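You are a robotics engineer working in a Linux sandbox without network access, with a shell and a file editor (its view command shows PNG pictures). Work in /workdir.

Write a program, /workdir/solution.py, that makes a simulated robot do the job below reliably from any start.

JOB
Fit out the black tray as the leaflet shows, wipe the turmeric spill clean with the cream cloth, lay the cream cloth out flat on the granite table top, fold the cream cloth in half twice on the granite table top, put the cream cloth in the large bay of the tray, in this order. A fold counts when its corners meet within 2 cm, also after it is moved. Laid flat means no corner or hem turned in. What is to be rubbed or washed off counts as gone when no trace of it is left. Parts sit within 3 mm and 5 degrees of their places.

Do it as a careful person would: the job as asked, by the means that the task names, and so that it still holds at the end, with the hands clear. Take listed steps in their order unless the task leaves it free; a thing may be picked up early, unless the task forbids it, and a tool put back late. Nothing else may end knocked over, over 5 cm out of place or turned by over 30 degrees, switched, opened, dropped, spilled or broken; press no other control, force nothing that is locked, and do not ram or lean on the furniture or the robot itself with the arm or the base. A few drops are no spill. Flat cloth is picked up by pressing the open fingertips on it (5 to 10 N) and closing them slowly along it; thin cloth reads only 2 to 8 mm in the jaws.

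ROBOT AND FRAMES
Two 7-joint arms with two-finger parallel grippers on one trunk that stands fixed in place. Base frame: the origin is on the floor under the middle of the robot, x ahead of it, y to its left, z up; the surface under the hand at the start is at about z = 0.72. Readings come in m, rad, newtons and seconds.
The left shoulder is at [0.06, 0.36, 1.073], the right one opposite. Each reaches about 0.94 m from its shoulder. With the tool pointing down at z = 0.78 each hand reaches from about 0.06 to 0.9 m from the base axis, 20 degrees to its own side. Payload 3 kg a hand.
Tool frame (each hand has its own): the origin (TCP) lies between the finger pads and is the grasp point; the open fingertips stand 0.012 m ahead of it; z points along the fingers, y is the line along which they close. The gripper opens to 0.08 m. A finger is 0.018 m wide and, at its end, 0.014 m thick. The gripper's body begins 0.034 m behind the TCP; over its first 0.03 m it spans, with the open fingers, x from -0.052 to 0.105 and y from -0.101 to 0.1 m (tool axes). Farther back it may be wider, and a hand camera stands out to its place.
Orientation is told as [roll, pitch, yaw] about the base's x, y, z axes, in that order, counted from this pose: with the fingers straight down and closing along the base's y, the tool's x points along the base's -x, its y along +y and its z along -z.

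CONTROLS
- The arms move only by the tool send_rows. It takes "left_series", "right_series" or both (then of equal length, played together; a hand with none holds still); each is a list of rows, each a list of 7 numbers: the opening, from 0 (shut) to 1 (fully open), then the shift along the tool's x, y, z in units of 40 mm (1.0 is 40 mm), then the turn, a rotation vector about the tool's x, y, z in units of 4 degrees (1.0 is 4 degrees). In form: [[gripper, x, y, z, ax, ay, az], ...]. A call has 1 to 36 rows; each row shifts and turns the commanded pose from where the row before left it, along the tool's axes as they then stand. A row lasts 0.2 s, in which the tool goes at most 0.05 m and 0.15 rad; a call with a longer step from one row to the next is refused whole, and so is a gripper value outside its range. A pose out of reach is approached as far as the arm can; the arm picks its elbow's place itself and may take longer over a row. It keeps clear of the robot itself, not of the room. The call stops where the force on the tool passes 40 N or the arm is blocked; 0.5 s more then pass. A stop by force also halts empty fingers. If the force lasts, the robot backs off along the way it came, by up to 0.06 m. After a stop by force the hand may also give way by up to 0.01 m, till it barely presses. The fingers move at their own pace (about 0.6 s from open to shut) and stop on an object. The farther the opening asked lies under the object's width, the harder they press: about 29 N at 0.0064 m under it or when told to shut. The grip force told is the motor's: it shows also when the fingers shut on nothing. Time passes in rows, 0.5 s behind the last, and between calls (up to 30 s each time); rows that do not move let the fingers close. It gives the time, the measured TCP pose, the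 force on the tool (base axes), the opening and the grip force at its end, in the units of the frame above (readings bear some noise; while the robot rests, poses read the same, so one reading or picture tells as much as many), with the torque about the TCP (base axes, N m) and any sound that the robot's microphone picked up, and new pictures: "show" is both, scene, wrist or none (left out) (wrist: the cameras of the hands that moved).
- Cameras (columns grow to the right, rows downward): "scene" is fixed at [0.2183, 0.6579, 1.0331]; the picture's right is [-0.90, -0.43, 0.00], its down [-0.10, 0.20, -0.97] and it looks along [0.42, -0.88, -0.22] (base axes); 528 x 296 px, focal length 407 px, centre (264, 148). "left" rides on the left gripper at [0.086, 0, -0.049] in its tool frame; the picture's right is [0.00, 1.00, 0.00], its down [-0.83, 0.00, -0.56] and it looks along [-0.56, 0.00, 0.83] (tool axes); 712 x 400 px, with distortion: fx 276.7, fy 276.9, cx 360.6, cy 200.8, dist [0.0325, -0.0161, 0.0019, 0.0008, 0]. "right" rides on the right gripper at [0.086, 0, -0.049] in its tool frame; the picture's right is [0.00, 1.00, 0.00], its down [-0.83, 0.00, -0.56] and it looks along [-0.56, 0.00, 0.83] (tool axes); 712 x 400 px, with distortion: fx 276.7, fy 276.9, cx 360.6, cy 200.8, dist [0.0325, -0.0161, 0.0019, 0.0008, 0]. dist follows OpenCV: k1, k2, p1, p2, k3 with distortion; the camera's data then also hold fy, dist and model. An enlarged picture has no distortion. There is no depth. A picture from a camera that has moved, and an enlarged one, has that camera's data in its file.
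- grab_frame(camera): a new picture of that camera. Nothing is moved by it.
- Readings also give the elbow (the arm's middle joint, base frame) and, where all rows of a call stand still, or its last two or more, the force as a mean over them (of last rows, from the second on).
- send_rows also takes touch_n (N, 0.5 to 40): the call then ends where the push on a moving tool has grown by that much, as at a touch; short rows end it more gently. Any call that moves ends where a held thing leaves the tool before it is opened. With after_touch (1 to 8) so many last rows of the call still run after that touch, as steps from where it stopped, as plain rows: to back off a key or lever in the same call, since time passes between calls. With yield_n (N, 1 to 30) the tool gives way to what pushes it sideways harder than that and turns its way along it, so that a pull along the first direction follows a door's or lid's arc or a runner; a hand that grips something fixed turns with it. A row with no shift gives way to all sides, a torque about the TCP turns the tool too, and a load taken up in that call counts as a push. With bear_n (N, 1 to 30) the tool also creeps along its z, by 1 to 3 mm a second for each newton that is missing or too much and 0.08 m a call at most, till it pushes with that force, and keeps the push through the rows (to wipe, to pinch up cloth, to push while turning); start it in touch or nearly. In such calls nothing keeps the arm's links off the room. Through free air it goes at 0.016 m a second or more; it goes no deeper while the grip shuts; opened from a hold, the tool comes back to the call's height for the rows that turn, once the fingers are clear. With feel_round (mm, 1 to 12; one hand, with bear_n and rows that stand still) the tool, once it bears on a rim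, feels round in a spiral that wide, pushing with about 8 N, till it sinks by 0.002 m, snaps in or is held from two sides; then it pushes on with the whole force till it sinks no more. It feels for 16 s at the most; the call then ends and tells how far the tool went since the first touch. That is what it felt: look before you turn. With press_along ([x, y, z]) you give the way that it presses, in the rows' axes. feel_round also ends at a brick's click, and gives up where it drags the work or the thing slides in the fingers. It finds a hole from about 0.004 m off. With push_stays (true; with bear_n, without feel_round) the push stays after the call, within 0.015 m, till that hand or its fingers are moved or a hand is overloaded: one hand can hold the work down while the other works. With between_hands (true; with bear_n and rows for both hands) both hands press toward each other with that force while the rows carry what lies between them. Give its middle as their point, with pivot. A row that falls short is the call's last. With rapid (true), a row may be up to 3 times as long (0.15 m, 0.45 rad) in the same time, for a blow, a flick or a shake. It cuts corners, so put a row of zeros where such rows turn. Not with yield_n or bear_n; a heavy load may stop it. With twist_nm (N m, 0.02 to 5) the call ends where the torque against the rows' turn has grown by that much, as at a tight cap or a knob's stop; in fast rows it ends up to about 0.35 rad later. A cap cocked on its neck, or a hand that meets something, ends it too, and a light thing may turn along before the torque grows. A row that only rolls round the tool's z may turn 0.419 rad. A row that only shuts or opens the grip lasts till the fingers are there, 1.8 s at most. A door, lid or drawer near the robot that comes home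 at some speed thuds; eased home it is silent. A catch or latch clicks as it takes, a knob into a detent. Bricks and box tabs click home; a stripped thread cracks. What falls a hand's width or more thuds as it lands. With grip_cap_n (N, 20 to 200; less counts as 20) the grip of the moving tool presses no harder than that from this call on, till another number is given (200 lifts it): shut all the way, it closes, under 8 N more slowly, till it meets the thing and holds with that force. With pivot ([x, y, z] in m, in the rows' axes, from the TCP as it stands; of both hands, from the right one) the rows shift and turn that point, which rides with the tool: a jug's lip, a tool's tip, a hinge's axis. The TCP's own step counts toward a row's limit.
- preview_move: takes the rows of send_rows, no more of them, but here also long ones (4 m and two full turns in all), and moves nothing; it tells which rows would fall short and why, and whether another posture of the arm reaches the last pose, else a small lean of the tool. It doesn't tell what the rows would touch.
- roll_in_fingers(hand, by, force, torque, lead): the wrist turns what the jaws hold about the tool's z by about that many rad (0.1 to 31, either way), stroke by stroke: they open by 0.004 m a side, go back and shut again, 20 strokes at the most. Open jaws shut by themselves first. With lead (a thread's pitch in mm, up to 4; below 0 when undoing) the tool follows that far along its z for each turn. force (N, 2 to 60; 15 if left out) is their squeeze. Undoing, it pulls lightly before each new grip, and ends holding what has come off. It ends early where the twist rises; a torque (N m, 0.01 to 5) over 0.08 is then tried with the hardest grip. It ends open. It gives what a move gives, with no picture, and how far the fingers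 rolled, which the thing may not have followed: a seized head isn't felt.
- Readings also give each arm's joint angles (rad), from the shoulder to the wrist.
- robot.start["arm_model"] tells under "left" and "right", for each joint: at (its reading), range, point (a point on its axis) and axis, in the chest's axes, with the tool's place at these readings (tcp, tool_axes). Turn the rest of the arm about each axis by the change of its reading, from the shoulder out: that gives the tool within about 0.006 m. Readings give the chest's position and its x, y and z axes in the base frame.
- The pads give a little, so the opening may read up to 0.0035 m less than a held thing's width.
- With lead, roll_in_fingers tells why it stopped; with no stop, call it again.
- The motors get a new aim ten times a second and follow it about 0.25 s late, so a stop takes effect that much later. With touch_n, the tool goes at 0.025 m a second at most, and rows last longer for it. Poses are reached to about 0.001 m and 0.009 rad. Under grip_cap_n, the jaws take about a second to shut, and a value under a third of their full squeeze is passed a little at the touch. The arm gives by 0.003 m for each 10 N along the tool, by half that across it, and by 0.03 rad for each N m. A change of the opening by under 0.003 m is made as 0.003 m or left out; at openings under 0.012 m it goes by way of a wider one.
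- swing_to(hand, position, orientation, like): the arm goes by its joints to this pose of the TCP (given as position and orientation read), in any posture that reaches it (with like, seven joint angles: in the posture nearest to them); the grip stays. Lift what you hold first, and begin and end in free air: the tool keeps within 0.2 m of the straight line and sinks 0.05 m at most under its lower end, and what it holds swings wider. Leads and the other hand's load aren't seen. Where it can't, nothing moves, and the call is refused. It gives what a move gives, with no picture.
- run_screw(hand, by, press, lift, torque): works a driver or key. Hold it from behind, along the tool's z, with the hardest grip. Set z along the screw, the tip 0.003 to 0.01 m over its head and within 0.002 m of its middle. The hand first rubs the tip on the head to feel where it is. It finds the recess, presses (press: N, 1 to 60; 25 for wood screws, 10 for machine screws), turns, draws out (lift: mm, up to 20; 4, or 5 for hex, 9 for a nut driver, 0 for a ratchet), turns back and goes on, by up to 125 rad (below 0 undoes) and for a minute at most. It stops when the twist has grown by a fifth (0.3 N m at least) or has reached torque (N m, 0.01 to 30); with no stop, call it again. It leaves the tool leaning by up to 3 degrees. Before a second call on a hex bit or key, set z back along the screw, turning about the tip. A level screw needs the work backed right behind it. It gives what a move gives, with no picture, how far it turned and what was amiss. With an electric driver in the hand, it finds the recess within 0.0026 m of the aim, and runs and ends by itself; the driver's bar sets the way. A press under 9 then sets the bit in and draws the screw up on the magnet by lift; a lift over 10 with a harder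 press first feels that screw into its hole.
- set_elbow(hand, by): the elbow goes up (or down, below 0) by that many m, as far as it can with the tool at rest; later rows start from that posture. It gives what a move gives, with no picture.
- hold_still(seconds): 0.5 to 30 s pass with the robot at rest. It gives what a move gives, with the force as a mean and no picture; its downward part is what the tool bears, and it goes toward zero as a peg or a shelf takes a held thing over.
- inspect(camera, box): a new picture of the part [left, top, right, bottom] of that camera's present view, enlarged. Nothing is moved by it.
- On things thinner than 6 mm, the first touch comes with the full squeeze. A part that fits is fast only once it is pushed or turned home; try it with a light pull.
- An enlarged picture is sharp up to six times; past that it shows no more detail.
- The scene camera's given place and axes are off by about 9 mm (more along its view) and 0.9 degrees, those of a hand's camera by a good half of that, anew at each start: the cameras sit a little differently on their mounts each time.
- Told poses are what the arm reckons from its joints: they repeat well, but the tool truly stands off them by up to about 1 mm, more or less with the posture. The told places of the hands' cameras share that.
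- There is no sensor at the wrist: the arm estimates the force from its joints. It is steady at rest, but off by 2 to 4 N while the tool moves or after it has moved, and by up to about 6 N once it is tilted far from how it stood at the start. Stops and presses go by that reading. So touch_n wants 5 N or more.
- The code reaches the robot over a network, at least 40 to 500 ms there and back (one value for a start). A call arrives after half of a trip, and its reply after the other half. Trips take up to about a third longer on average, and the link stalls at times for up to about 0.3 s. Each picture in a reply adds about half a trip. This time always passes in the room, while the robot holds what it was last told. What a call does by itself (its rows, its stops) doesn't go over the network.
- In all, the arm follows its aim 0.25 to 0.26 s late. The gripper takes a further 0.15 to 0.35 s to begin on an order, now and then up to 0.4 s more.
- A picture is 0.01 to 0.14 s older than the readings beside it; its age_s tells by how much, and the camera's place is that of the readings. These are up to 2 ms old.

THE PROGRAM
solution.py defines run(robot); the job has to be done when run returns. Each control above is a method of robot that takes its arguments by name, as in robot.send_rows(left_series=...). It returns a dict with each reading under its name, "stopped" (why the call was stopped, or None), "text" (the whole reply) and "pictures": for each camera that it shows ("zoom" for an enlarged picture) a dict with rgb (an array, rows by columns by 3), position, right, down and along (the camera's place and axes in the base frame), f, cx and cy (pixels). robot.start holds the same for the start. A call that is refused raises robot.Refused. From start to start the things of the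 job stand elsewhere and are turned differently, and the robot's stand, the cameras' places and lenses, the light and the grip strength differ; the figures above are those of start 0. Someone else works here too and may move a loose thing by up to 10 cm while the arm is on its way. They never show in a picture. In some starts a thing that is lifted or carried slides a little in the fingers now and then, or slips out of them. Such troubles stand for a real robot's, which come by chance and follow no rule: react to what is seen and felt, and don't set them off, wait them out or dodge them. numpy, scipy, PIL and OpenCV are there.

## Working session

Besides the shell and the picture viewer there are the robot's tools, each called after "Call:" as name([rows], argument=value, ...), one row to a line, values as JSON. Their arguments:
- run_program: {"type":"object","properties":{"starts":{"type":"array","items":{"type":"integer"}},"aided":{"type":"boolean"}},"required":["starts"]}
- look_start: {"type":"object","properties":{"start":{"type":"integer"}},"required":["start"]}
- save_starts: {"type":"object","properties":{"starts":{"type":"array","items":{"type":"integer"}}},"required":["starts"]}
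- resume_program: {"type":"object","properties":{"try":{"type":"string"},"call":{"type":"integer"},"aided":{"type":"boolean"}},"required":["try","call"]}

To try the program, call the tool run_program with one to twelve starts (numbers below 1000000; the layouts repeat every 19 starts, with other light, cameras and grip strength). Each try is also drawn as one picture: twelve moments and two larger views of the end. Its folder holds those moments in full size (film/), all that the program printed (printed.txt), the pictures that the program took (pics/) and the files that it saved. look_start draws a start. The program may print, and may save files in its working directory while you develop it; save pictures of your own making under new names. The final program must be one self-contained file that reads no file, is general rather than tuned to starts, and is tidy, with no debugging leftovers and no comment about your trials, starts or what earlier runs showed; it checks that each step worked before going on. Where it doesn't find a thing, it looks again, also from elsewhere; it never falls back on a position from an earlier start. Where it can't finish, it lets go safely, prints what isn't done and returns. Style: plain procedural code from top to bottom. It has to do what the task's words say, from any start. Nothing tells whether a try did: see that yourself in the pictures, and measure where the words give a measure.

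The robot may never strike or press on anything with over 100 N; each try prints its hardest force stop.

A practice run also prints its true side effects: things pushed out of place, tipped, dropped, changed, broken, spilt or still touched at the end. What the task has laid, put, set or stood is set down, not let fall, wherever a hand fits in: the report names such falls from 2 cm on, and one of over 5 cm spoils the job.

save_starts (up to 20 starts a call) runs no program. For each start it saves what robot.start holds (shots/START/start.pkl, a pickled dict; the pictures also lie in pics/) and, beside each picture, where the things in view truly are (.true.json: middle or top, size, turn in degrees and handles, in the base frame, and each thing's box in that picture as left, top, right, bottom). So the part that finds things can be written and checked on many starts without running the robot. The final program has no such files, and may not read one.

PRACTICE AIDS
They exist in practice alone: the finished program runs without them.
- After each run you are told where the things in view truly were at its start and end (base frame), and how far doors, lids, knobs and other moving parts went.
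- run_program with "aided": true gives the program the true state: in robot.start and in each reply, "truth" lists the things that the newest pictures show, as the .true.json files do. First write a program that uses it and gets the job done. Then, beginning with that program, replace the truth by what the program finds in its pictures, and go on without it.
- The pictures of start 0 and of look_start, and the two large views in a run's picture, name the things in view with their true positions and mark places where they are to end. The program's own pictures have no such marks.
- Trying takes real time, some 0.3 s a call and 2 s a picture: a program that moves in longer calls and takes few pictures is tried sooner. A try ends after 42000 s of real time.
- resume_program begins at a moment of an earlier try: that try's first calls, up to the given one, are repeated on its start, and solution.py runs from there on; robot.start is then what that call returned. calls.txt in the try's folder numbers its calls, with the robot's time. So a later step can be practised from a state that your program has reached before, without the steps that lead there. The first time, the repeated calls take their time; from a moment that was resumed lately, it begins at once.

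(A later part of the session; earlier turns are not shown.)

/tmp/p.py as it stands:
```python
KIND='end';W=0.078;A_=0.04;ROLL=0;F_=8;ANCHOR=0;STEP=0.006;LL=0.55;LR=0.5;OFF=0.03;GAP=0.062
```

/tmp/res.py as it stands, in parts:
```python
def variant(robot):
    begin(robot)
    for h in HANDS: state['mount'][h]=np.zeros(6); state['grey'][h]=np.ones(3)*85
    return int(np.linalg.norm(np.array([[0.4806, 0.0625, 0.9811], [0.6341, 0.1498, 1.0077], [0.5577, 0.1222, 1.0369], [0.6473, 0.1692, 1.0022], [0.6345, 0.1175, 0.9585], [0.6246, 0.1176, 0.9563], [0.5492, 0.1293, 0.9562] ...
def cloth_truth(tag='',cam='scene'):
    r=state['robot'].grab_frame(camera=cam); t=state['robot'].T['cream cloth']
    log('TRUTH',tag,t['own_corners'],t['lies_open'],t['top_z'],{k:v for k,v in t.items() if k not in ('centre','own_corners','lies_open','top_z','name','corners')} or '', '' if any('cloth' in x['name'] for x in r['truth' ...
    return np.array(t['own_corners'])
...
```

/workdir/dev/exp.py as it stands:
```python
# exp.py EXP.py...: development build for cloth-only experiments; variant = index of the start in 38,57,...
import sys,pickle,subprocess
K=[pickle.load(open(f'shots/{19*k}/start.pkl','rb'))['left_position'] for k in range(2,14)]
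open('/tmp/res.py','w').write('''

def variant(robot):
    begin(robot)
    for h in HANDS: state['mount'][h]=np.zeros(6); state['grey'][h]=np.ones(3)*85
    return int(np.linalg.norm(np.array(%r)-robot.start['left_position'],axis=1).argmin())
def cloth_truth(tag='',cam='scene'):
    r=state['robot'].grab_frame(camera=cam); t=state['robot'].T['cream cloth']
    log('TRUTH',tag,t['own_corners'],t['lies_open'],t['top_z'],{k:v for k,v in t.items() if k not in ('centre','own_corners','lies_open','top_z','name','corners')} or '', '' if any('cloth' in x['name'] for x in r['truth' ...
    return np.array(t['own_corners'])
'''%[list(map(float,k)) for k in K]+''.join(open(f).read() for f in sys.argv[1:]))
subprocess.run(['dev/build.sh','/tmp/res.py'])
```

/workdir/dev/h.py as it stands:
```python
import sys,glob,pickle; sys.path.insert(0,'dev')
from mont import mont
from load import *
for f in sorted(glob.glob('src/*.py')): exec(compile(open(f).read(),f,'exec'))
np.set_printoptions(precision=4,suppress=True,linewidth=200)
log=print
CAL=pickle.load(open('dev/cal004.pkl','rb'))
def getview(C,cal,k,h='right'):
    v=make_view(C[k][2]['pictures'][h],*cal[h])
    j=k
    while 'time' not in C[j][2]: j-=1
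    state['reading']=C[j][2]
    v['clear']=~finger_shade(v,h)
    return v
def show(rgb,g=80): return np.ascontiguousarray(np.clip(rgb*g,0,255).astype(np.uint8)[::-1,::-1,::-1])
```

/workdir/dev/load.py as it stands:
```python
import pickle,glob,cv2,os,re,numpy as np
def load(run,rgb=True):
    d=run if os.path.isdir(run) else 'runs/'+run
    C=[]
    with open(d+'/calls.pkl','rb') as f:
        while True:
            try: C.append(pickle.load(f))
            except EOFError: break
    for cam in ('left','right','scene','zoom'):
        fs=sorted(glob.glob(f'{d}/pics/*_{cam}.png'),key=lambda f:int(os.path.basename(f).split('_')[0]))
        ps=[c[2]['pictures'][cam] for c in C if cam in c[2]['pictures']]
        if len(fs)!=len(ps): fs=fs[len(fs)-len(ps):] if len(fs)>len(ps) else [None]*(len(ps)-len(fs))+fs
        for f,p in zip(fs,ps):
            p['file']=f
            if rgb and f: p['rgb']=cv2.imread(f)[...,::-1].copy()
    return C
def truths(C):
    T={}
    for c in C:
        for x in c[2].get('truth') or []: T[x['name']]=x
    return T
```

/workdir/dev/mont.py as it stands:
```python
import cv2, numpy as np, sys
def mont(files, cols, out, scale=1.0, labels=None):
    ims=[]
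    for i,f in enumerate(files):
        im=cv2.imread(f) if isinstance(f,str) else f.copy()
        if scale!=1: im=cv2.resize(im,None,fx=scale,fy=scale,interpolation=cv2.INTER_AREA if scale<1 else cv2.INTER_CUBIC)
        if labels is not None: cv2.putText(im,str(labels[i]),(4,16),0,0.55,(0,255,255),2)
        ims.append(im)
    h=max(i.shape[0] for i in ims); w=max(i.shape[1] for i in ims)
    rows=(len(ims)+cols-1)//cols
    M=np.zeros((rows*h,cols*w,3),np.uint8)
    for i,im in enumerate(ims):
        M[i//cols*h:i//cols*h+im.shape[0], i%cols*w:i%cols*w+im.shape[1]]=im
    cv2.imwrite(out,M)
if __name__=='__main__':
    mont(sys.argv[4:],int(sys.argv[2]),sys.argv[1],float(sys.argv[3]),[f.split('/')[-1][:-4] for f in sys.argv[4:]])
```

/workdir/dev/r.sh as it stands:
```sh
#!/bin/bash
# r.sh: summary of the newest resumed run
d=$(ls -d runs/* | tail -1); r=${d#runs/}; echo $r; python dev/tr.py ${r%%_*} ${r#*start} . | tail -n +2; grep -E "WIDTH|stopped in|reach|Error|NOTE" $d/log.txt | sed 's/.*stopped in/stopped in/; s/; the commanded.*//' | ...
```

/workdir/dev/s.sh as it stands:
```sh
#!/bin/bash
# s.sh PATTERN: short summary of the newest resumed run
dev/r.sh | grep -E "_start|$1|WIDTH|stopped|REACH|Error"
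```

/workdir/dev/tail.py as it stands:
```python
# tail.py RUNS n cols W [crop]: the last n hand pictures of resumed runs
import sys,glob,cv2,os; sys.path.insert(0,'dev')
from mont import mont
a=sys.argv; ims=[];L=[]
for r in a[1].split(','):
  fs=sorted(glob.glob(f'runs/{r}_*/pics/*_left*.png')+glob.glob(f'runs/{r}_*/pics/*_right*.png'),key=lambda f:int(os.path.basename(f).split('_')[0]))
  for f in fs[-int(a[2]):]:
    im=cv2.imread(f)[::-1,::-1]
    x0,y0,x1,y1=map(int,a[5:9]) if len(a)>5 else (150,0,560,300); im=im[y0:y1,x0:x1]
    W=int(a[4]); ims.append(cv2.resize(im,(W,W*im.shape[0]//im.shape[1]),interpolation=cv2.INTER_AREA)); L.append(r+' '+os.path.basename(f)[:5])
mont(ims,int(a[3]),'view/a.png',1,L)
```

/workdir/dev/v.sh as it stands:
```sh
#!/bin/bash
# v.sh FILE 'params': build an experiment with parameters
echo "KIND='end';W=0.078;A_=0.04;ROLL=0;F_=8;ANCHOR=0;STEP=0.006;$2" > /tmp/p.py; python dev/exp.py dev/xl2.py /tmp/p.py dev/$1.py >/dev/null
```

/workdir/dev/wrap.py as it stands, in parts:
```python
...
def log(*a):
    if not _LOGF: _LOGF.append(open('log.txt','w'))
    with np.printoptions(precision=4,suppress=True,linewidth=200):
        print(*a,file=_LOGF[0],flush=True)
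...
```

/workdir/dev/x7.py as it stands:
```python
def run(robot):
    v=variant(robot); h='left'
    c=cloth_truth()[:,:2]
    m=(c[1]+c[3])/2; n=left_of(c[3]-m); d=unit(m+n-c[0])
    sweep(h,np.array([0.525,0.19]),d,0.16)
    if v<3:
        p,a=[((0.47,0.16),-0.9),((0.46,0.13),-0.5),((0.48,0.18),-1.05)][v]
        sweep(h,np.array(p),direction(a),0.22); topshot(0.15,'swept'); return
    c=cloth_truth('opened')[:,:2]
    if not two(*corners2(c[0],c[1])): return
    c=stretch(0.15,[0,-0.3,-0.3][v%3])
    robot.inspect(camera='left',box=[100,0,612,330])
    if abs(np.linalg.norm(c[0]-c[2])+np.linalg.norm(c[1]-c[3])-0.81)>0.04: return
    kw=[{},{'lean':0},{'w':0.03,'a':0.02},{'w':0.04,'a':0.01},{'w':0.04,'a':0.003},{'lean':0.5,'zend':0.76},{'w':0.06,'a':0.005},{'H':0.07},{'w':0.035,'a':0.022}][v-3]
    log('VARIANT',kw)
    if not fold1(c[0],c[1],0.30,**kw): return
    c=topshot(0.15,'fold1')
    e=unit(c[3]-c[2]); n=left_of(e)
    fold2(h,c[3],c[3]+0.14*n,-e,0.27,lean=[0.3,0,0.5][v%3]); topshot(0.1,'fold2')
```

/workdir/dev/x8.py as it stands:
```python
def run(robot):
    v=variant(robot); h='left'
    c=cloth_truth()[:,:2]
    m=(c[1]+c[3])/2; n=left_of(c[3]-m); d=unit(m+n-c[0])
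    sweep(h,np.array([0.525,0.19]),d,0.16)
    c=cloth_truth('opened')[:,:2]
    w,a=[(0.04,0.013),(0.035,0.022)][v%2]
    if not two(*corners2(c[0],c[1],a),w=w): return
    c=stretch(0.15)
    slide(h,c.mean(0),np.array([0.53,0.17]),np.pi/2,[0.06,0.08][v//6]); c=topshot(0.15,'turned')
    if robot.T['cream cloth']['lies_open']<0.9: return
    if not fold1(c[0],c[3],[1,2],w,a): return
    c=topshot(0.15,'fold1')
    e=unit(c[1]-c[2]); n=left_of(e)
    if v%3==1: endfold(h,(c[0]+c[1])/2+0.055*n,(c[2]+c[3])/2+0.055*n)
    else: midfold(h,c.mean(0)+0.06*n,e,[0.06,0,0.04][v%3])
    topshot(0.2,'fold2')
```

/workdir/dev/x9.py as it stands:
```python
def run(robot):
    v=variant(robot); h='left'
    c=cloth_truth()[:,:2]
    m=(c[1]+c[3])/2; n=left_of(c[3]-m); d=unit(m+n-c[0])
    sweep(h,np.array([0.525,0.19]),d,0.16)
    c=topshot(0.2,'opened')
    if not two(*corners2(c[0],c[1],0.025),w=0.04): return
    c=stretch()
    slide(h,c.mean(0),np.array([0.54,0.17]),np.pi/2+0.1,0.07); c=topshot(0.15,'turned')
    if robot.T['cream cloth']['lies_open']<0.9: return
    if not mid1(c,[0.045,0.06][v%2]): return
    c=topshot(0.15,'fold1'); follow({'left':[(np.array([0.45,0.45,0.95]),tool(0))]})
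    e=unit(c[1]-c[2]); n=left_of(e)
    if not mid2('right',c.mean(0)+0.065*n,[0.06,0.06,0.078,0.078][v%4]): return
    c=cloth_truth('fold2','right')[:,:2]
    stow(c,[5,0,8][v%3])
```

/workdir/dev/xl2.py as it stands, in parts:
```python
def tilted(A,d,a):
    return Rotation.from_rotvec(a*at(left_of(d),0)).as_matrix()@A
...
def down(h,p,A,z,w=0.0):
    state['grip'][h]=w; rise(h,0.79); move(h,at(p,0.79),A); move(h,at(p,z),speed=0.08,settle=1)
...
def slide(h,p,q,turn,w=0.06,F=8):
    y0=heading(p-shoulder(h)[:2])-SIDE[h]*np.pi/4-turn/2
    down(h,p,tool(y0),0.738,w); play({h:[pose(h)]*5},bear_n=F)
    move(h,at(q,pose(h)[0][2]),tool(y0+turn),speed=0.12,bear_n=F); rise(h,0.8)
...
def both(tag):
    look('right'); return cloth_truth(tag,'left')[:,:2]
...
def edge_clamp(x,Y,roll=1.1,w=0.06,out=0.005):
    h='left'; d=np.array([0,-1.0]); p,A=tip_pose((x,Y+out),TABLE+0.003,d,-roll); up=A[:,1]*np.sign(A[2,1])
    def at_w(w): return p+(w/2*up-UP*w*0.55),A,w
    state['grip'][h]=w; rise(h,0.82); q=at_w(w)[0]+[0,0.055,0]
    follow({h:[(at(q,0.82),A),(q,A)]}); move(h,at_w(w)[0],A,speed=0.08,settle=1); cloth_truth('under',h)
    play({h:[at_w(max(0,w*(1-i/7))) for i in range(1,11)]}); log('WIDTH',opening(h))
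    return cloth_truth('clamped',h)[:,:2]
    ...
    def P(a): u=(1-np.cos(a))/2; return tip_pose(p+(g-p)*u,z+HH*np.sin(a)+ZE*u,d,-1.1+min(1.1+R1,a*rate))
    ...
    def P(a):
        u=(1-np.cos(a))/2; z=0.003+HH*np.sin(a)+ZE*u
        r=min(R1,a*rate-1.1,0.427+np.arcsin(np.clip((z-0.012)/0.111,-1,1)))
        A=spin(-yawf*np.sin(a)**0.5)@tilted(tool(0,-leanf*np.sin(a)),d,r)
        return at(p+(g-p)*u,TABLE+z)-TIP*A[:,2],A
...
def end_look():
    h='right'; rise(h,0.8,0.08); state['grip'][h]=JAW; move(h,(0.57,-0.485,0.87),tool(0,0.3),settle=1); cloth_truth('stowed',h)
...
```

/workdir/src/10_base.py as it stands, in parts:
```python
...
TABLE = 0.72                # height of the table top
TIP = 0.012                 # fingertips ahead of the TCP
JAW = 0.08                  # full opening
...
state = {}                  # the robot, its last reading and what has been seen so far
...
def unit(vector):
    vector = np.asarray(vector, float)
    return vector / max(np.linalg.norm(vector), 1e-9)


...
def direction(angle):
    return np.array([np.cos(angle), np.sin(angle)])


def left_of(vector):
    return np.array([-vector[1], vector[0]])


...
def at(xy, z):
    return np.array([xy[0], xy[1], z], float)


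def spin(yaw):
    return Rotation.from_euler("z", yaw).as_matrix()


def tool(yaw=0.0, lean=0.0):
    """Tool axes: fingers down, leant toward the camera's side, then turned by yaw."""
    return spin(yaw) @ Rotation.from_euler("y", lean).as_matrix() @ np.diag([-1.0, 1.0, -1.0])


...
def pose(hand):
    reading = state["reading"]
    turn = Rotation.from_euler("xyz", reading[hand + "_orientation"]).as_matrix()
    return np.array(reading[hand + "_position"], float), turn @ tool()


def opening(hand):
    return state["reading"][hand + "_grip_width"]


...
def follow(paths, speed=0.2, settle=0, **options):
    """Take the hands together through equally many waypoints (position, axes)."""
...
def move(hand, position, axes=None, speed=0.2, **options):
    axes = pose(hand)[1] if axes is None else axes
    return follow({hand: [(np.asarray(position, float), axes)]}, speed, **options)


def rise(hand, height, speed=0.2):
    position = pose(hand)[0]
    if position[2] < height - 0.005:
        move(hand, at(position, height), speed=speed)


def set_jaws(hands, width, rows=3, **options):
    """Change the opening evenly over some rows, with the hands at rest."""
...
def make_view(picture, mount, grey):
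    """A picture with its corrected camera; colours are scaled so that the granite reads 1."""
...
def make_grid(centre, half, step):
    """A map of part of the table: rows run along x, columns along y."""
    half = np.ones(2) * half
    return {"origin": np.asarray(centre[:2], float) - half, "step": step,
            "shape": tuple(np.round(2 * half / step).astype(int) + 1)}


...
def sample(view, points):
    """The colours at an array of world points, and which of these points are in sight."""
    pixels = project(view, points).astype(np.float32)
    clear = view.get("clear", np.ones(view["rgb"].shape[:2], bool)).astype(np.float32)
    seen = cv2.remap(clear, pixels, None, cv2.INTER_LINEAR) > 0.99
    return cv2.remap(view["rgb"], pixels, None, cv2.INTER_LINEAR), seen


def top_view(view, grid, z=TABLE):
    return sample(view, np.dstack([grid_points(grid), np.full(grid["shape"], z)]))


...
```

```bash
cd /workdir && dev/s.sh .; r=$(ls runs | tail -1); python dev/tail.py ${r%%_*} 6 3 400 60 0 650 400
```

```text
061_start209
start 468,195,3 473,197,1 472,197,8 474,200,4 0.27 28
under 451,383,3 456,385,1 454,385,8 456,389,4 0.26 28
clamped 451,392,3 456,394,1 455,395,7 456,399,5 0.26 27
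hung 452,392,58 451,405,67 455,374,66 457,390,68 0.06 244
laid 447,188,4 450,185,6 451,175,1 455,175,2 0.23 54
end 446,188,4 450,185,6 451,175,1 455,175,2 0.28 27
WIDTH 0.0042
```

View /workdir/view/a.png

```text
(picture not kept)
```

```bash
cd /workdir && cat >> dev/xl2.py <<'E'
def lift_stack(p,Y,LAM,OFF,turn=0,x=0.5):
    h='left'; d=np.array([0,-1.0]); e=direction(-LAM); n=left_of(e)
    slide(h,p,np.array([x,Y+0.026])+OFF*e-0.087*n,turn-LAM,0.06); edge_clamp(x,Y,w=0.07); t=np.array([x,Y+0.005]); P=[]
    for y,z,r in ((0.002,0.025,-0.9),(0.02,0.07,-0.3),(0.075,0.15,0),(0.145,0.21,0)):
        A=spin(-LAM)@tilted(tool(0,LAM),d,r); P.append((at(t-y*n,TABLE+z)-TIP*A[:,2],A))
    follow({h:P},0.1)
def hand_over(LL,LR,GAP,DZ=0):
    m=np.array([0.5,0.0,0.96]); state['grip']['right']=JAW; A=tool(np.pi/2,LR); q=m+[0,-GAP,DZ]
    follow({'left':[(m,tool(-np.pi/2,LL))],'right':[(q+[0,-0.06,0.05],A)]},0.15,settle=2); both('offered')
    for g in (0.01,0.02,0.03,0.04):
        s=pose('right')[1].T@(q+[0,g,0]-pose('right')[0])/0.04
        log('NOTE',round(GAP-g,3),state['robot'].preview_move(right_series=[[1,*s,0,0,0]])['text'][:110].replace('\n',' '))
    move('right',q,A,speed=0.08,settle=1); cloth_truth('around','right'); set_jaws(['right'],0,rows=6); log('WIDTH',opening('right'))
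    set_jaws(['left'],JAW,rows=2); move('left',m+[0,0.06,0.05],speed=0.08); move('left',(0.4,0.3,1.0),tool(-0.9,-0.4)); cloth_truth('taken','left')
def lay_in(LR,OFF,bay=np.array([0.6025,-0.485])):
    h='right'; d=np.array([0,-1.0]); P=[]
    for y,z,r in ((0.22,0.22,0),(0.14,0.16,0),(0.03,0.085,0.1),(-0.055,0.052,0.3),(-0.068,0.046,0.35)):
        A=tilted(tool(0,LR),d,r); P.append((at(bay+[-OFF,y],TABLE+z)-TIP*A[:,2],A))
    follow({h:P},0.1,settle=1); cloth_truth('in',h)
    set_jaws([h],0.06,rows=2); move(h,pose(h)[0]-0.04*pose(h)[1][:,2],speed=0.08); end_look()
E
cat > dev/y18.py <<'E'
def run(robot):
    variant(robot); Y=0.53; c=cloth_truth('start')[:,:2]
    down('right',np.array([0.66,-0.287]),tool(0),0.737,0.04); move('right',(0.43,-0.287,0.737),speed=0.1); rise('right',0.82); move('right',(0.5,-0.15,0.9),tool(np.pi/2,-0.6))
    lift_stack(c[1]+[0.066,0.083],Y,LL,OFF); both('hung'); hand_over(LL,LR,GAP); lay_in(LR,GAP-OFF)
E
dev/v.sh y18 'LL=0.55;LR=0.5;OFF=0.03;GAP=0.062'
```

```text
(no output)
```

Call:
resume_program(try="050_start209", call=84, aided=true)

```text
start 209: the program ran to its end; ended at 199 s after 40 calls; force stops 0; side effects: none; picture: runs/062_start209/film.png
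truly, at the start (base frame, m): yellow rack middle [0.742, -0.272, 0.734], turned -100.0 degrees; white soap tub middle [0.706, -0.069, 0.742], turned -57.0 degrees; green scourer middle [0.601, -0.287, 0.73], turned 88.0 degrees; cream cloth middle [0.582, 0.195, 0.725], its own corners [[0.594, 0.227, 0.725], [0.382, 0.143, 0.724], [0.515, 0.233, 0.722], [0.785, 0.244, 0.721]], 57% lying open; turmeric spill middle [0.59, -0.15, 0.72], turned -90.0 degrees; granite table top top [0.65, -0.15, 0.72], turned -90.0 degrees; large bay of the tray top [0.603, -0.485, 0.724], turned -90.0 degrees; black tray middle [0.645, -0.485, 0.733], turned -90.0 degrees
truly, at the end (base frame, m): yellow rack middle [0.742, -0.272, 0.734], turned -100.0 degrees; white soap tub middle [0.706, -0.069, 0.742], turned -57.0 degrees; green scourer middle [0.395, -0.288, 0.73], turned 90.0 degrees; cream cloth middle [0.483, 0.147, 0.741], its own corners [[0.517, 0.222, 0.723], [0.577, 0.167, 0.721], [0.493, 0.241, 0.729], [0.514, 0.216, 0.723]], 22% lying open; turmeric spill middle [0.59, -0.15, 0.72], turned -90.0 degrees; granite table top top [0.65, -0.15, 0.72], turned -90.0 degrees; large bay of the tray top [0.603, -0.485, 0.724], turned -90.0 degrees; black tray middle [0.645, -0.485, 0.733], turned -90.0 degrees
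```

```bash
cd /workdir && dev/s.sh .; r=$(ls runs | tail -1); python dev/tail.py ${r%%_*} 8 4 340 60 0 650 400
```

```text
062_start209
start 468,195,3 473,197,1 472,197,8 474,200,4 0.27 28
under 376,429,3 382,428,1 380,429,7 383,431,4 0.28 28
clamped 378,435,3 384,434,1 383,436,7 386,439,5 0.27 33
hung 443,489,118 467,462,103 414,496,130 424,483,121 0.13 267
offered 538,195,134 540,152,118 513,207,143 518,194,135 0.13 283
around 543,185,135 525,120,116 519,203,145 523,189,137 0.12 284
taken 517,222,3 577,167,1 493,241,9 514,216,3 0.22 73
in 517,222,3 577,167,1 493,241,9 514,216,3 0.22 73
stowed 517,222,3 577,167,1 493,241,9 514,216,3 0.22 73
WIDTH 0.0048
REACH
NOTE 0.052 right hand would fall short: row 1 (row 1: the arm would meet the other arm; short by 0.081 m and 0.0 rad; no 
NOTE 0.042 right hand would fall short: row 1 (row 1: the arm would meet the other arm; short by 0.091 m and 0.0 rad; no 
NOTE 0.032 right hand would fall short: row 1 (row 1: the arm would meet the other arm; short by 0.101 m and 0.0 rad; no 
NOTE 0.022 right hand would fall short: row 1 (row 1: the arm would meet the other arm; short by 0.11 m and 0.0 rad; no c
REACH
WIDTH 0.0
REACH
```

View /workdir/view/a.png

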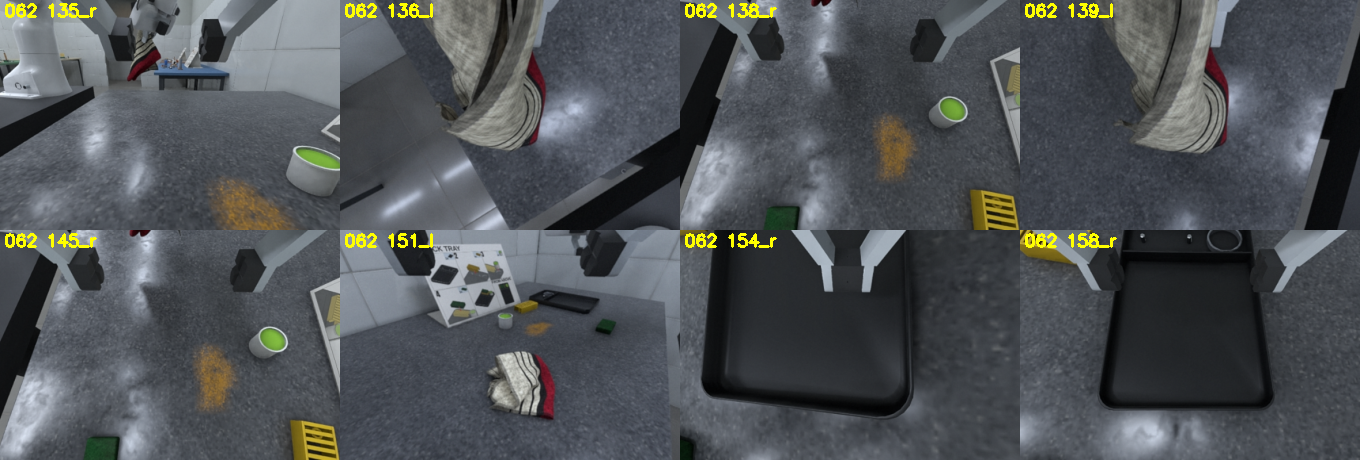

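```bash
cd /workdir && sed -i 's/tool(0,LAM)/tool(0,-LAM)/; s/tool(np.pi\/2,LR)/tool(np.pi\/2,-LR)/; s/tool(-np.pi\/2,LL)/tool(-np.pi\/2,-LL)/; s/tool(0,LR)/tool(0,-LR)/' dev/xl2.py; dev/v.sh y18 'LL=0.55;LR=0.5;OFF=0.03;GAP=0.062'
```

```text
(no output)
```

Call:
resume_program(try="050_start209", call=84, aided=true)

```text
start 209: the program ran to its end; ended at 208 s after 40 calls; force stops 0; side effects: none; picture: runs/063_start209/film.png
truly, at the start (base frame, m): yellow rack middle [0.742, -0.272, 0.734], turned -100.0 degrees; white soap tub middle [0.706, -0.069, 0.742], turned -57.0 degrees; green scourer middle [0.601, -0.287, 0.73], turned 88.0 degrees; cream cloth middle [0.582, 0.195, 0.725], its own corners [[0.594, 0.227, 0.725], [0.382, 0.143, 0.724], [0.515, 0.233, 0.722], [0.785, 0.244, 0.721]], 57% lying open; turmeric spill middle [0.59, -0.15, 0.72], turned -90.0 degrees; granite table top top [0.65, -0.15, 0.72], turned -90.0 degrees; large bay of the tray top [0.603, -0.485, 0.724], turned -90.0 degrees; black tray middle [0.645, -0.485, 0.733], turned -90.0 degrees
truly, at the end (base frame, m): yellow rack middle [0.742, -0.272, 0.734], turned -100.0 degrees; white soap tub middle [0.706, -0.069, 0.742], turned -57.0 degrees; green scourer middle [0.396, -0.287, 0.73], turned 90.0 degrees; cream cloth middle [0.597, -0.501, 0.729], its own corners [[0.647, -0.402, 0.726], [0.637, -0.404, 0.725], [0.655, -0.405, 0.732], [0.652, -0.413, 0.73]], 28% lying open; turmeric spill middle [0.59, -0.15, 0.72], turned -90.0 degrees; granite table top top [0.65, -0.15, 0.72], turned -90.0 degrees; large bay of the tray top [0.603, -0.485, 0.724], turned -90.0 degrees; black tray middle [0.645, -0.485, 0.733], turned -90.0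 degrees
```

```bash
cd /workdir && dev/s.sh .; r=$(ls runs | tail -1); python dev/tail.py ${r%%_*} 8 4 340 60 0 650 400
```

```text
063_start209
start 468,195,3 473,197,1 472,197,8 474,200,4 0.27 28
under 377,429,3 382,428,1 381,429,8 384,431,4 0.28 29
clamped 379,435,3 385,435,1 384,436,7 387,439,5 0.27 33
hung 379,438,57 386,450,65 372,426,64 383,434,65 0.06 240
offered 499,46,76 512,47,85 482,44,83 498,40,84 0.06 260
around 498,46,76 510,47,84 481,44,83 497,40,84 0.06 260
taken 492,10,60 508,3,63 469,10,70 484,12,73 0.09 259
in 647,-402,6 637,-404,5 655,-405,13 652,-413,10 0.25 75
stowed 647,-402,6 637,-404,5 655,-405,12 652,-413,10 0.28 38
WIDTH 0.0048
NOTE 0.052 every row is in reach
NOTE 0.042 every row is in reach
NOTE 0.032 every row is in reach
NOTE 0.022 every row is in reach
WIDTH 0.0042
REACH
```

View /workdir/view/a.png

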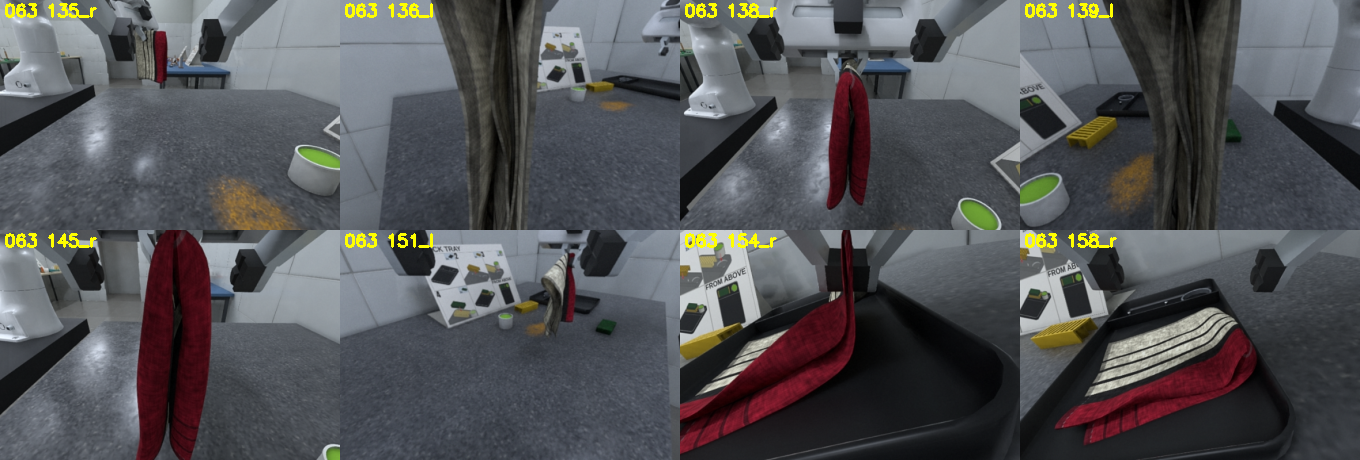

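```bash
cd /workdir && grep -E "reach" runs/063_start209/log.txt | grep -v NOTE | cut -c1-330; cat > dev/y19.py <<'E'
def run(robot):
    variant(robot); m=np.array([0.5,0.0,0.96])
    for LL in (0.3,0.55,0.7,0.9):
      for LR in (0.0,0.2,0.35):
        A=tool(np.pi/2,-LR); follow({'left':[(m,tool(-np.pi/2,-LL))],'right':[(m+[0,-0.13,0],A)]},settle=1)
        s=pose('right')[1].T@(m-pose('right')[0])/0.04/26
        t=robot.preview_move(right_series=[[1,*s,0,0,0]]*26)['text']
        import re; k=re.search(r'rows? (\d+)',t); log('NOTE',LL,LR,0.13-0.005*(int(k[1])-1) if k else 0)
E
dev/v.sh y19 ''
```

```text
  #39 207.7 send_  R [0.5496, -0.5521, 0.82] [0.299, -0.337, -0.125] F[-0.9, -1.1, -1.1] w0.0801  right hand out of reach, approached as far as the arm can: row 2 (row 2: joint 6, 7 at its end (1 is at the shoulder); short by 0.011 m and 0.087 rad)
```

Call:
resume_program(try="014_start38", call=5)

```text
start 38: the program ran to its end; ended at 31 s after 24 calls; force stops 0; side effects: none; picture: runs/064_start38/film.png
truly, at the start (base frame, m): yellow rack middle [0.742, -0.272, 0.734], turned -100.0 degrees; white soap tub middle [0.706, -0.069, 0.742], turned -57.0 degrees; green scourer middle [0.601, -0.287, 0.73], turned 88.0 degrees; cream cloth middle [0.582, 0.195, 0.725], its own corners [[0.594, 0.227, 0.725], [0.382, 0.143, 0.724], [0.515, 0.233, 0.722], [0.785, 0.244, 0.721]], 57% lying open; turmeric spill middle [0.59, -0.15, 0.72], turned -90.0 degrees; granite table top top [0.65, -0.15, 0.72], turned -90.0 degrees; large bay of the tray top [0.603, -0.485, 0.724], turned -90.0 degrees; black tray middle [0.645, -0.485, 0.733], turned -90.0 degrees
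truly, at the end (base frame, m): yellow rack middle [0.742, -0.272, 0.734], turned -100.0 degrees; white soap tub middle [0.706, -0.069, 0.742], turned -57.0 degrees; green scourer middle [0.601, -0.287, 0.73], turned 88.0 degrees; cream cloth middle [0.576, 0.207, 0.723], its own corners [[0.522, 0.385, 0.721], [0.378, 0.156, 0.724], [0.513, 0.241, 0.722], [0.783, 0.242, 0.721]], 67% lying open; turmeric spill middle [0.59, -0.15, 0.72], turned -90.0 degrees; granite table top top [0.65, -0.15, 0.72], turned -90.0 degrees; large bay of the tray top [0.603, -0.485, 0.724], turned -90.0 degrees
```

```bash
cd /workdir && dev/s.sh . | tr '\n' ';'
```

```text
064_start38;NOTE 0.3 0.0 0.05;NOTE 0.3 0.2 0.02500000000000001;NOTE 0.3 0.35 0.010000000000000009;NOTE 0.55 0.0 0.02500000000000001;NOTE 0.55 0.2 0;NOTE 0.55 0.35 0;NOTE 0.7 0.0 0.020000000000000004;NOTE 0.7 0.2 0;NOTE 0.7 0.35 0;NOTE 0.9 0.0 0.0050000000000000044;NOTE 0.9 0.2 0;NOTE 0.9 0.35 0;
```

```bash
cd /workdir && sed -i 's/for g in (0.01,0.02,0.03,0.04):/for g in ():/; s/(-0.055,0.052,0.3),(-0.068,0.046,0.35)/(-0.055,0.045,0.3),(-0.064,0.034,0.3)/' dev/xl2.py; dev/v.sh y18 'LL=0.7;LR=0.22;OFF=0.036;GAP=0.04'
```

```text
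(no output)
```

Call:
resume_program(try="050_start209", call=84, aided=true)

```text
start 209: the program ran to its end; ended at 206 s after 36 calls; force stops 0; side effects: none; picture: runs/065_start209/film.png
truly, at the start (base frame, m): yellow rack middle [0.742, -0.272, 0.734], turned -100.0 degrees; white soap tub middle [0.706, -0.069, 0.742], turned -57.0 degrees; green scourer middle [0.601, -0.287, 0.73], turned 88.0 degrees; cream cloth middle [0.582, 0.195, 0.725], its own corners [[0.594, 0.227, 0.725], [0.382, 0.143, 0.724], [0.515, 0.233, 0.722], [0.785, 0.244, 0.721]], 57% lying open; turmeric spill middle [0.59, -0.15, 0.72], turned -90.0 degrees; granite table top top [0.65, -0.15, 0.72], turned -90.0 degrees; large bay of the tray top [0.603, -0.485, 0.724], turned -90.0 degrees; black tray middle [0.645, -0.485, 0.733], turned -90.0 degrees
truly, at the end (base frame, m): yellow rack middle [0.742, -0.272, 0.734], turned -100.0 degrees; white soap tub middle [0.706, -0.069, 0.742], turned -57.0 degrees; green scourer middle [0.396, -0.288, 0.73], turned 90.0 degrees; cream cloth middle [0.617, -0.493, 0.729], its own corners [[0.675, -0.397, 0.726], [0.679, -0.407, 0.725], [0.677, -0.401, 0.73], [0.67, -0.405, 0.728]], 29% lying open; turmeric spill middle [0.59, -0.15, 0.72], turned -90.0 degrees; granite table top top [0.65, -0.15, 0.72], turned -90.0 degrees; large bay of the tray top [0.602, -0.489, 0.724], turned -90.0 degrees; black tray middle [0.645, -0.489, 0.733], turned -90.0 degrees
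```

```bash
cd /workdir && dev/s.sh .; r=$(ls runs | tail -1); python dev/tail.py ${r%%_*} 10 5 280 60 0 650 400; grep -B2 "TRUTH around" runs/$r/log.txt | head -1
```

```text
065_start209
start 468,195,3 473,197,1 472,197,8 474,200,4 0.27 28
under 364,446,3 370,445,1 368,446,7 372,448,4 0.27 29
clamped 366,453,3 372,451,1 371,453,7 374,455,5 0.27 39
hung 365,461,56 377,470,64 356,447,62 366,456,65 0.07 238
offered 498,47,78 510,45,86 479,45,85 496,43,87 0.07 260
around 499,52,74 511,50,81 480,49,80 497,48,83 0.07 256
taken 490,29,54 502,40,63 475,25,65 489,24,64 0.08 250
in 675,-393,6 680,-403,5 677,-396,10 670,-400,8 0.25 56
stowed 675,-397,6 679,-407,5 677,-401,10 670,-405,8 0.29 28
WIDTH 0.0048
WIDTH 0.005
  #24 180.5 send_  R [0.5016, -0.043, 0.9654] [-0.002, -0.254, 1.574] F[-2.9, -14.1, 13.8] w0.0801 
```

View /workdir/view/a.png

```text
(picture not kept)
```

```bash
cd /workdir; grep -H "stopped in" runs/0{0,1}*/log.txt | grep -v -E "touch|grown" | sed -E 's,runs/(.*)/log.txt: *(#[0-9]+).*stopped in,\1 \2,; s/; the commanded.*//' | cut -c1-130 | head -40; cat dev/x2.py | head -30
```

```text
007_start0 #21 row 3 (left hand): the force on the tool passed its limit at 42 N (the readings are from after the stop)
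007_start0 #22 row 2 (left hand): the force on the tool passed its limit at 81 N (the readings are from after the stop)
007_start0 #23 row 2 (left hand): the force on the tool passed its limit at 40 N (the readings are from after the stop)
011_start190 #5 row 1 (left hand): the force on the tool passed its limit at 50 N (the readings are from after the stop)
012_start247 #6 row 6 (left hand): the held thing left the tool
013_start190 #7 row 4 (left hand): the held thing left the tool
015_start152 #11 row 3 (left hand): the held thing left the tool
015_start171 #27 row 6 (left hand): the force on the tool passed its limit at 57 N (the readings are from after the stop)
015_start190 #11 row 3 (left hand): the held thing left the tool
015_start76 #10 row 5 (left hand): the held thing left the tool
016_start133 #11 row 4 (right hand): the held thing left the tool
016_start171 #11 row 4 (right hand): the held thing left the tool
016_start38 #11 row 5 (left hand): the held thing left the tool
017_start114 #11 row 6 (left hand): the held thing left the tool
017_start114 #22 row 8 (right hand): the held thing left the tool
017_start133 #11 row 6 (left hand): the held thing left the tool
017_start152 #12 row 3 (right hand): the held thing left the tool
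017_start190 #11 row 5 (left hand): the held thing left the tool
017_start209 #55 row 11 (right hand): the held thing left the tool
017_start247 #12 row 5 (right hand): the held thing left the tool
017_start38 #35 row 11 (right hand): the held thing left the tool
017_start95 #55 row 10 (right hand): the held thing left the tool
019_start114 #50 row 4 (left hand): the held thing left the tool
019_start133 #51 row 5 (left hand): the held thing left the tool
019_start190 #26 row 10 (left hand): the force on the tool passed its limit at 43 N (the readings are from after the stop)
019_start190 #50 row 3 (right hand): the force on the tool passed its limit at 40 N (the readings are from after the stop)
019_start228 #11 row 5 (right hand): the held thing left the tool
019_start247 #52 row 8 (left hand): the held thing left the tool
019_start57 #50 row 4 (left hand): the held thing left the tool
def rub(y,n,F):
    z=pose('left')[0][2]; A=tool(-np.pi/2)
    move('left',(0.53,y,z),speed=0.15,bear_n=6)
    for i in range(n//2):
        z=pose('left')[0][2]
        follow({'left':[(np.array([0.635,y,z]),A),(np.array([0.53,y,z]),A)]},speed=0.12,bear_n=F)
    cloth_truth('over')
    move('left',(0.58,0.17,pose('left')[0][2]),speed=0.15,bear_n=6)
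    look_from('right',(0.56,-0.18,0.88),tool(0,0.1)); park('right')
def run(robot):
    restore(robot)
    look_from('right',(0.56,-0.18,0.88),tool(0,0.1)); park('right')
    state['grip']['left']=0.004
    move('left',(0.58,0.17,0.80),tool(-np.pi/2))
    move('left',(0.58,0.17,0.742),speed=0.06)
    play({'left':[pose('left')]*6},bear_n=8)
    rub(-0.155,4,15)
    rise('left',0.76); set_jaws(['left'],0.05,rows=1); move('left',(0.58,0.17,0.742),speed=0.06)
    play({'left':[pose('left')]*6},bear_n=8)
    set_jaws(['left'],0.0,rows=10,bear_n=8)
    look('left')
    rub(-0.115,4,15)
    set_jaws(['left'],0.05,rows=8,bear_n=4)
    rise('left',0.85)
    look_from('left',(0.56,0.2,1.0),tool(0,0.3))
    cloth_truth('end')
```

```bash
cd /workdir && grep -n -E "two\(|w=|a=|w,a" dev/x7.py dev/x8.py dev/x9.py dev/x10.py | cut -c1-220; grep -n -A3 "def two\|def corners2" dev/x7.py dev/xl.py | grep def | cut -c1-120; for r in 014 015 016 017 019; do echo; echo -n "$r: "; for d in $(ls -d runs/${r}_* | sort -t t -k3 -n); do echo -n "${d#*start}:$(grep -m1 WIDTH $d/log.txt | sed 's/WIDTH //; s/0\.00//g; s/ /,/')$(grep -E '^  #1[012] ' $d/log.txt | grep -q 'left the tool' && echo LOST) "; done; done
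```

```text
dev/x7.py:7:        p,a=[((0.47,0.16),-0.9),((0.46,0.13),-0.5),((0.48,0.18),-1.05)][v]
dev/x7.py:10:    if not two(*corners2(c[0],c[1])): return
dev/x7.py:12:    robot.inspect(camera='left',box=[100,0,612,330])
dev/x7.py:14:    kw=[{},{'lean':0},{'w':0.03,'a':0.02},{'w':0.04,'a':0.01},{'w':0.04,'a':0.003},{'lean':0.5,'zend':0.76},{'w':0.06,'a':0.005},{'H':0.07},{'w':0.035,'a':0.022}][v-3]
dev/x8.py:7:    w,a=[(0.04,0.013),(0.035,0.022)][v%2]
dev/x8.py:8:    if not two(*corners2(c[0],c[1],a),w=w): return
dev/x8.py:12:    if not fold1(c[0],c[3],[1,2],w,a): return
dev/x9.py:7:    if not two(*corners2(c[0],c[1],0.025),w=0.04): return
dev/x10.py:7:    if not two(*corners2(c[0],c[1],0.022),w=0.035): return
dev/x10.py:10:    w=[0.045,0.06][v//6]
dev/x10.py:16:    if not two(l-0.018*e+o,r+0.018*e+o,w): return
dev/xl.py:10:def two(pl,pr,w=0.045,F=8,rows=6):
dev/xl.py:29:def corners2(l,r,a=0.028,b=0.016):
dev/xl.py-32-def down(h,p,A,z,w=0.0):

014: 38: 57: 76: 95:19,26 114:2,25 133:21,27 152:63,27 171:19,26 190:67,26 209:2,25 228:18,65 247:17,25 
015: 38:14,25 57:5,0.0108 76:76,64LOST 95:56,0.0107 114:22,22 133:21,0.0108 152:66,29LOST 171:19,0.01 190:65,24LOST 
016: 38:72,68LOST 57:52,2 76:18,23 95:22,26 114:22,0.01 133:0.0114,0.0138LOST 152:24,25 171:0.0117,0.0117LOST 
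017: 38:18,0.0101 57:4,0.0106 76:37,87 95:85,0.0107 114:18,15LOST 133:21,18LOST 152:99,0.0123LOST 171:82,95 190:19,0.0103LOST 209:9,9 228:34,0.0109 247:19,86LOST 
019: 38:22,22 57:36,36 76:18,25 95:37,22 114:25,27 133:33,24 152:22,25 171:37,24 190:24,26 209:2,22 228:39,39LOST 247:17,23 
```

```bash
cd /workdir && cat >> dev/h.py <<'E'
def rawview(C,k,h):
    p=C[k][2]['pictures'][h]; v=make_view(p,np.zeros(6),1.0)
    rgb,seen=top_view(v,make_grid((0.55,0.1),(0.25,0.4),0.004)); c=rgb[seen]; s=c.sum(1); m=np.percentile(s,35); g=np.median(c[abs(s/m-1)<0.2],0)
    return getview(C,{h:(np.zeros(6),g)},k,h)
def tagged(run,tag):
    L=open(f'runs/{run}/log.txt').read().split('\n')
    return [int(L[i-1].split()[0][1:]) for i,l in enumerate(L) if l.startswith('TRUTH '+tag+' ')]
E
cat > /tmp/a.py <<'E'
exec(open('dev/h.py').read())
import matplotlib; matplotlib.use('Agg'); import matplotlib.pyplot as plt
C=load('019_start209'); k=tagged('019_start209','free')[0]; v=rawview(C,k,'left')
c=np.array([t for t in C[k][2]['truth'] if 'cloth' in t['name']][0]['own_corners'])[:,:2]; print(c)
e=unit(c[3]-c[2]); n=-left_of(e); m=(c[2]+c[3])/2
V=np.arange(-0.16,0.1601,0.001); U=np.arange(0.02,0.08,0.001)
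P=m+U[:,None,None]*n+V[None,:,None]*e
rgb,seen=sample(v,np.dstack([P,np.full(P.shape[:2],0.722)])); pr=rgb.mean(0)
plt.figure(figsize=(13,4))
for i,col in enumerate('rgb'): plt.plot(V,pr[:,i],col)
plt.plot(V,pr[:,0]-pr[:,2],'k'); plt.xticks(np.arange(-0.16,0.161,0.02)); plt.grid(); plt.tight_layout(); plt.savefig('view/a.png')
E
python /tmp/a.py 2>&1 | tail -5; python - <<'E'
import json,glob
for s in range(19):
    T={}
    for f in glob.glob(f'/workdir/shots/{s}/pics/*.true.json'):
        j=json.load(open(f)); j=j if isinstance(j,list) else j.get('things',j)
        for x in j: T[x['name']]=x
    g=lambda n:[round(a,3) for a in (T[n].get('centre') or T[n].get('top'))[:2]]+[T[n].get('turn_deg',T[n].get('turn'))] if n in T else None
    print(s,g('granite table top'),g('black tray'),g('turmeric spill'),g('cream cloth'))
E
```

```text
Traceback (most recent call last):
  File "/tmp/a.py", line 2, in <module>
    import matplotlib; matplotlib.use('Agg'); import matplotlib.pyplot as plt
    ^^^^^^^^^^^^^^^^^
ModuleNotFoundError: No module named 'matplotlib'
0 [0.65, -0.15, None] [0.645, -0.485, None] [0.59, -0.15, None] [0.582, 0.195, None]
1 [0.65, -0.1, None] [0.645, -0.435, None] [0.59, -0.1, None] [0.601, 0.231, None]
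2 [0.65, 0.05, None] [0.645, -0.285, None] [0.59, 0.05, None] [0.642, 0.349, None]
3 [0.7, -0.05, None] [0.695, -0.385, None] [0.64, -0.05, None] [0.632, 0.263, None]
4 [0.65, -0.1, None] [0.645, -0.435, None] [0.59, -0.1, None] [0.604, 0.242, None]
5 [0.65, -0.05, None] [0.645, -0.385, None] [0.59, -0.05, None] [0.642, 0.249, None]
6 [0.7, -0.1, None] [0.695, -0.435, None] [0.64, -0.1, None] [0.68, 0.24, None]
7 [0.65, -0.05, None] [0.645, -0.385, None] [0.59, -0.05, None] [0.584, 0.253, None]
8 [0.65, -0.05, None] [0.645, -0.385, None] [0.59, -0.05, None] [0.625, 0.265, None]
9 [0.65, 0.0, None] [0.645, -0.335, None] [0.59, 0.0, None] [0.594, 0.332, None]
10 [0.7, 0.05, None] [0.695, -0.285, None] [0.64, 0.05, None] [0.653, 0.419, None]
11 [0.65, 0.0, None] [0.645, -0.335, None] [0.59, 0.0, None] [0.581, 0.282, None]
12 [0.65, -0.05, None] [0.645, -0.385, None] [0.59, -0.05, None] [0.638, 0.311, None]
13 [0.7, 0.0, None] [0.695, -0.335, None] [0.64, 0.0, None] [0.656, 0.339, None]
14 [0.65, 0.05, None] [0.645, -0.285, None] [0.59, 0.05, None] [0.62, 0.365, None]
15 [0.65, -0.05, None] [0.645, -0.385, None] [0.59, -0.05, None] [0.634, 0.313, None]
16 [0.65, 0.05, None] [0.645, -0.285, None] [0.59, 0.05, None] [0.634, 0.366, None]
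17 [0.65, -0.05, None] [0.645, -0.385, None] [0.59, -0.05, None] [0.606, 0.27, None]
18 [0.7, -0.05, None] [0.695, -0.385, None] [0.64, -0.05, None] [0.659, 0.281, None]
```

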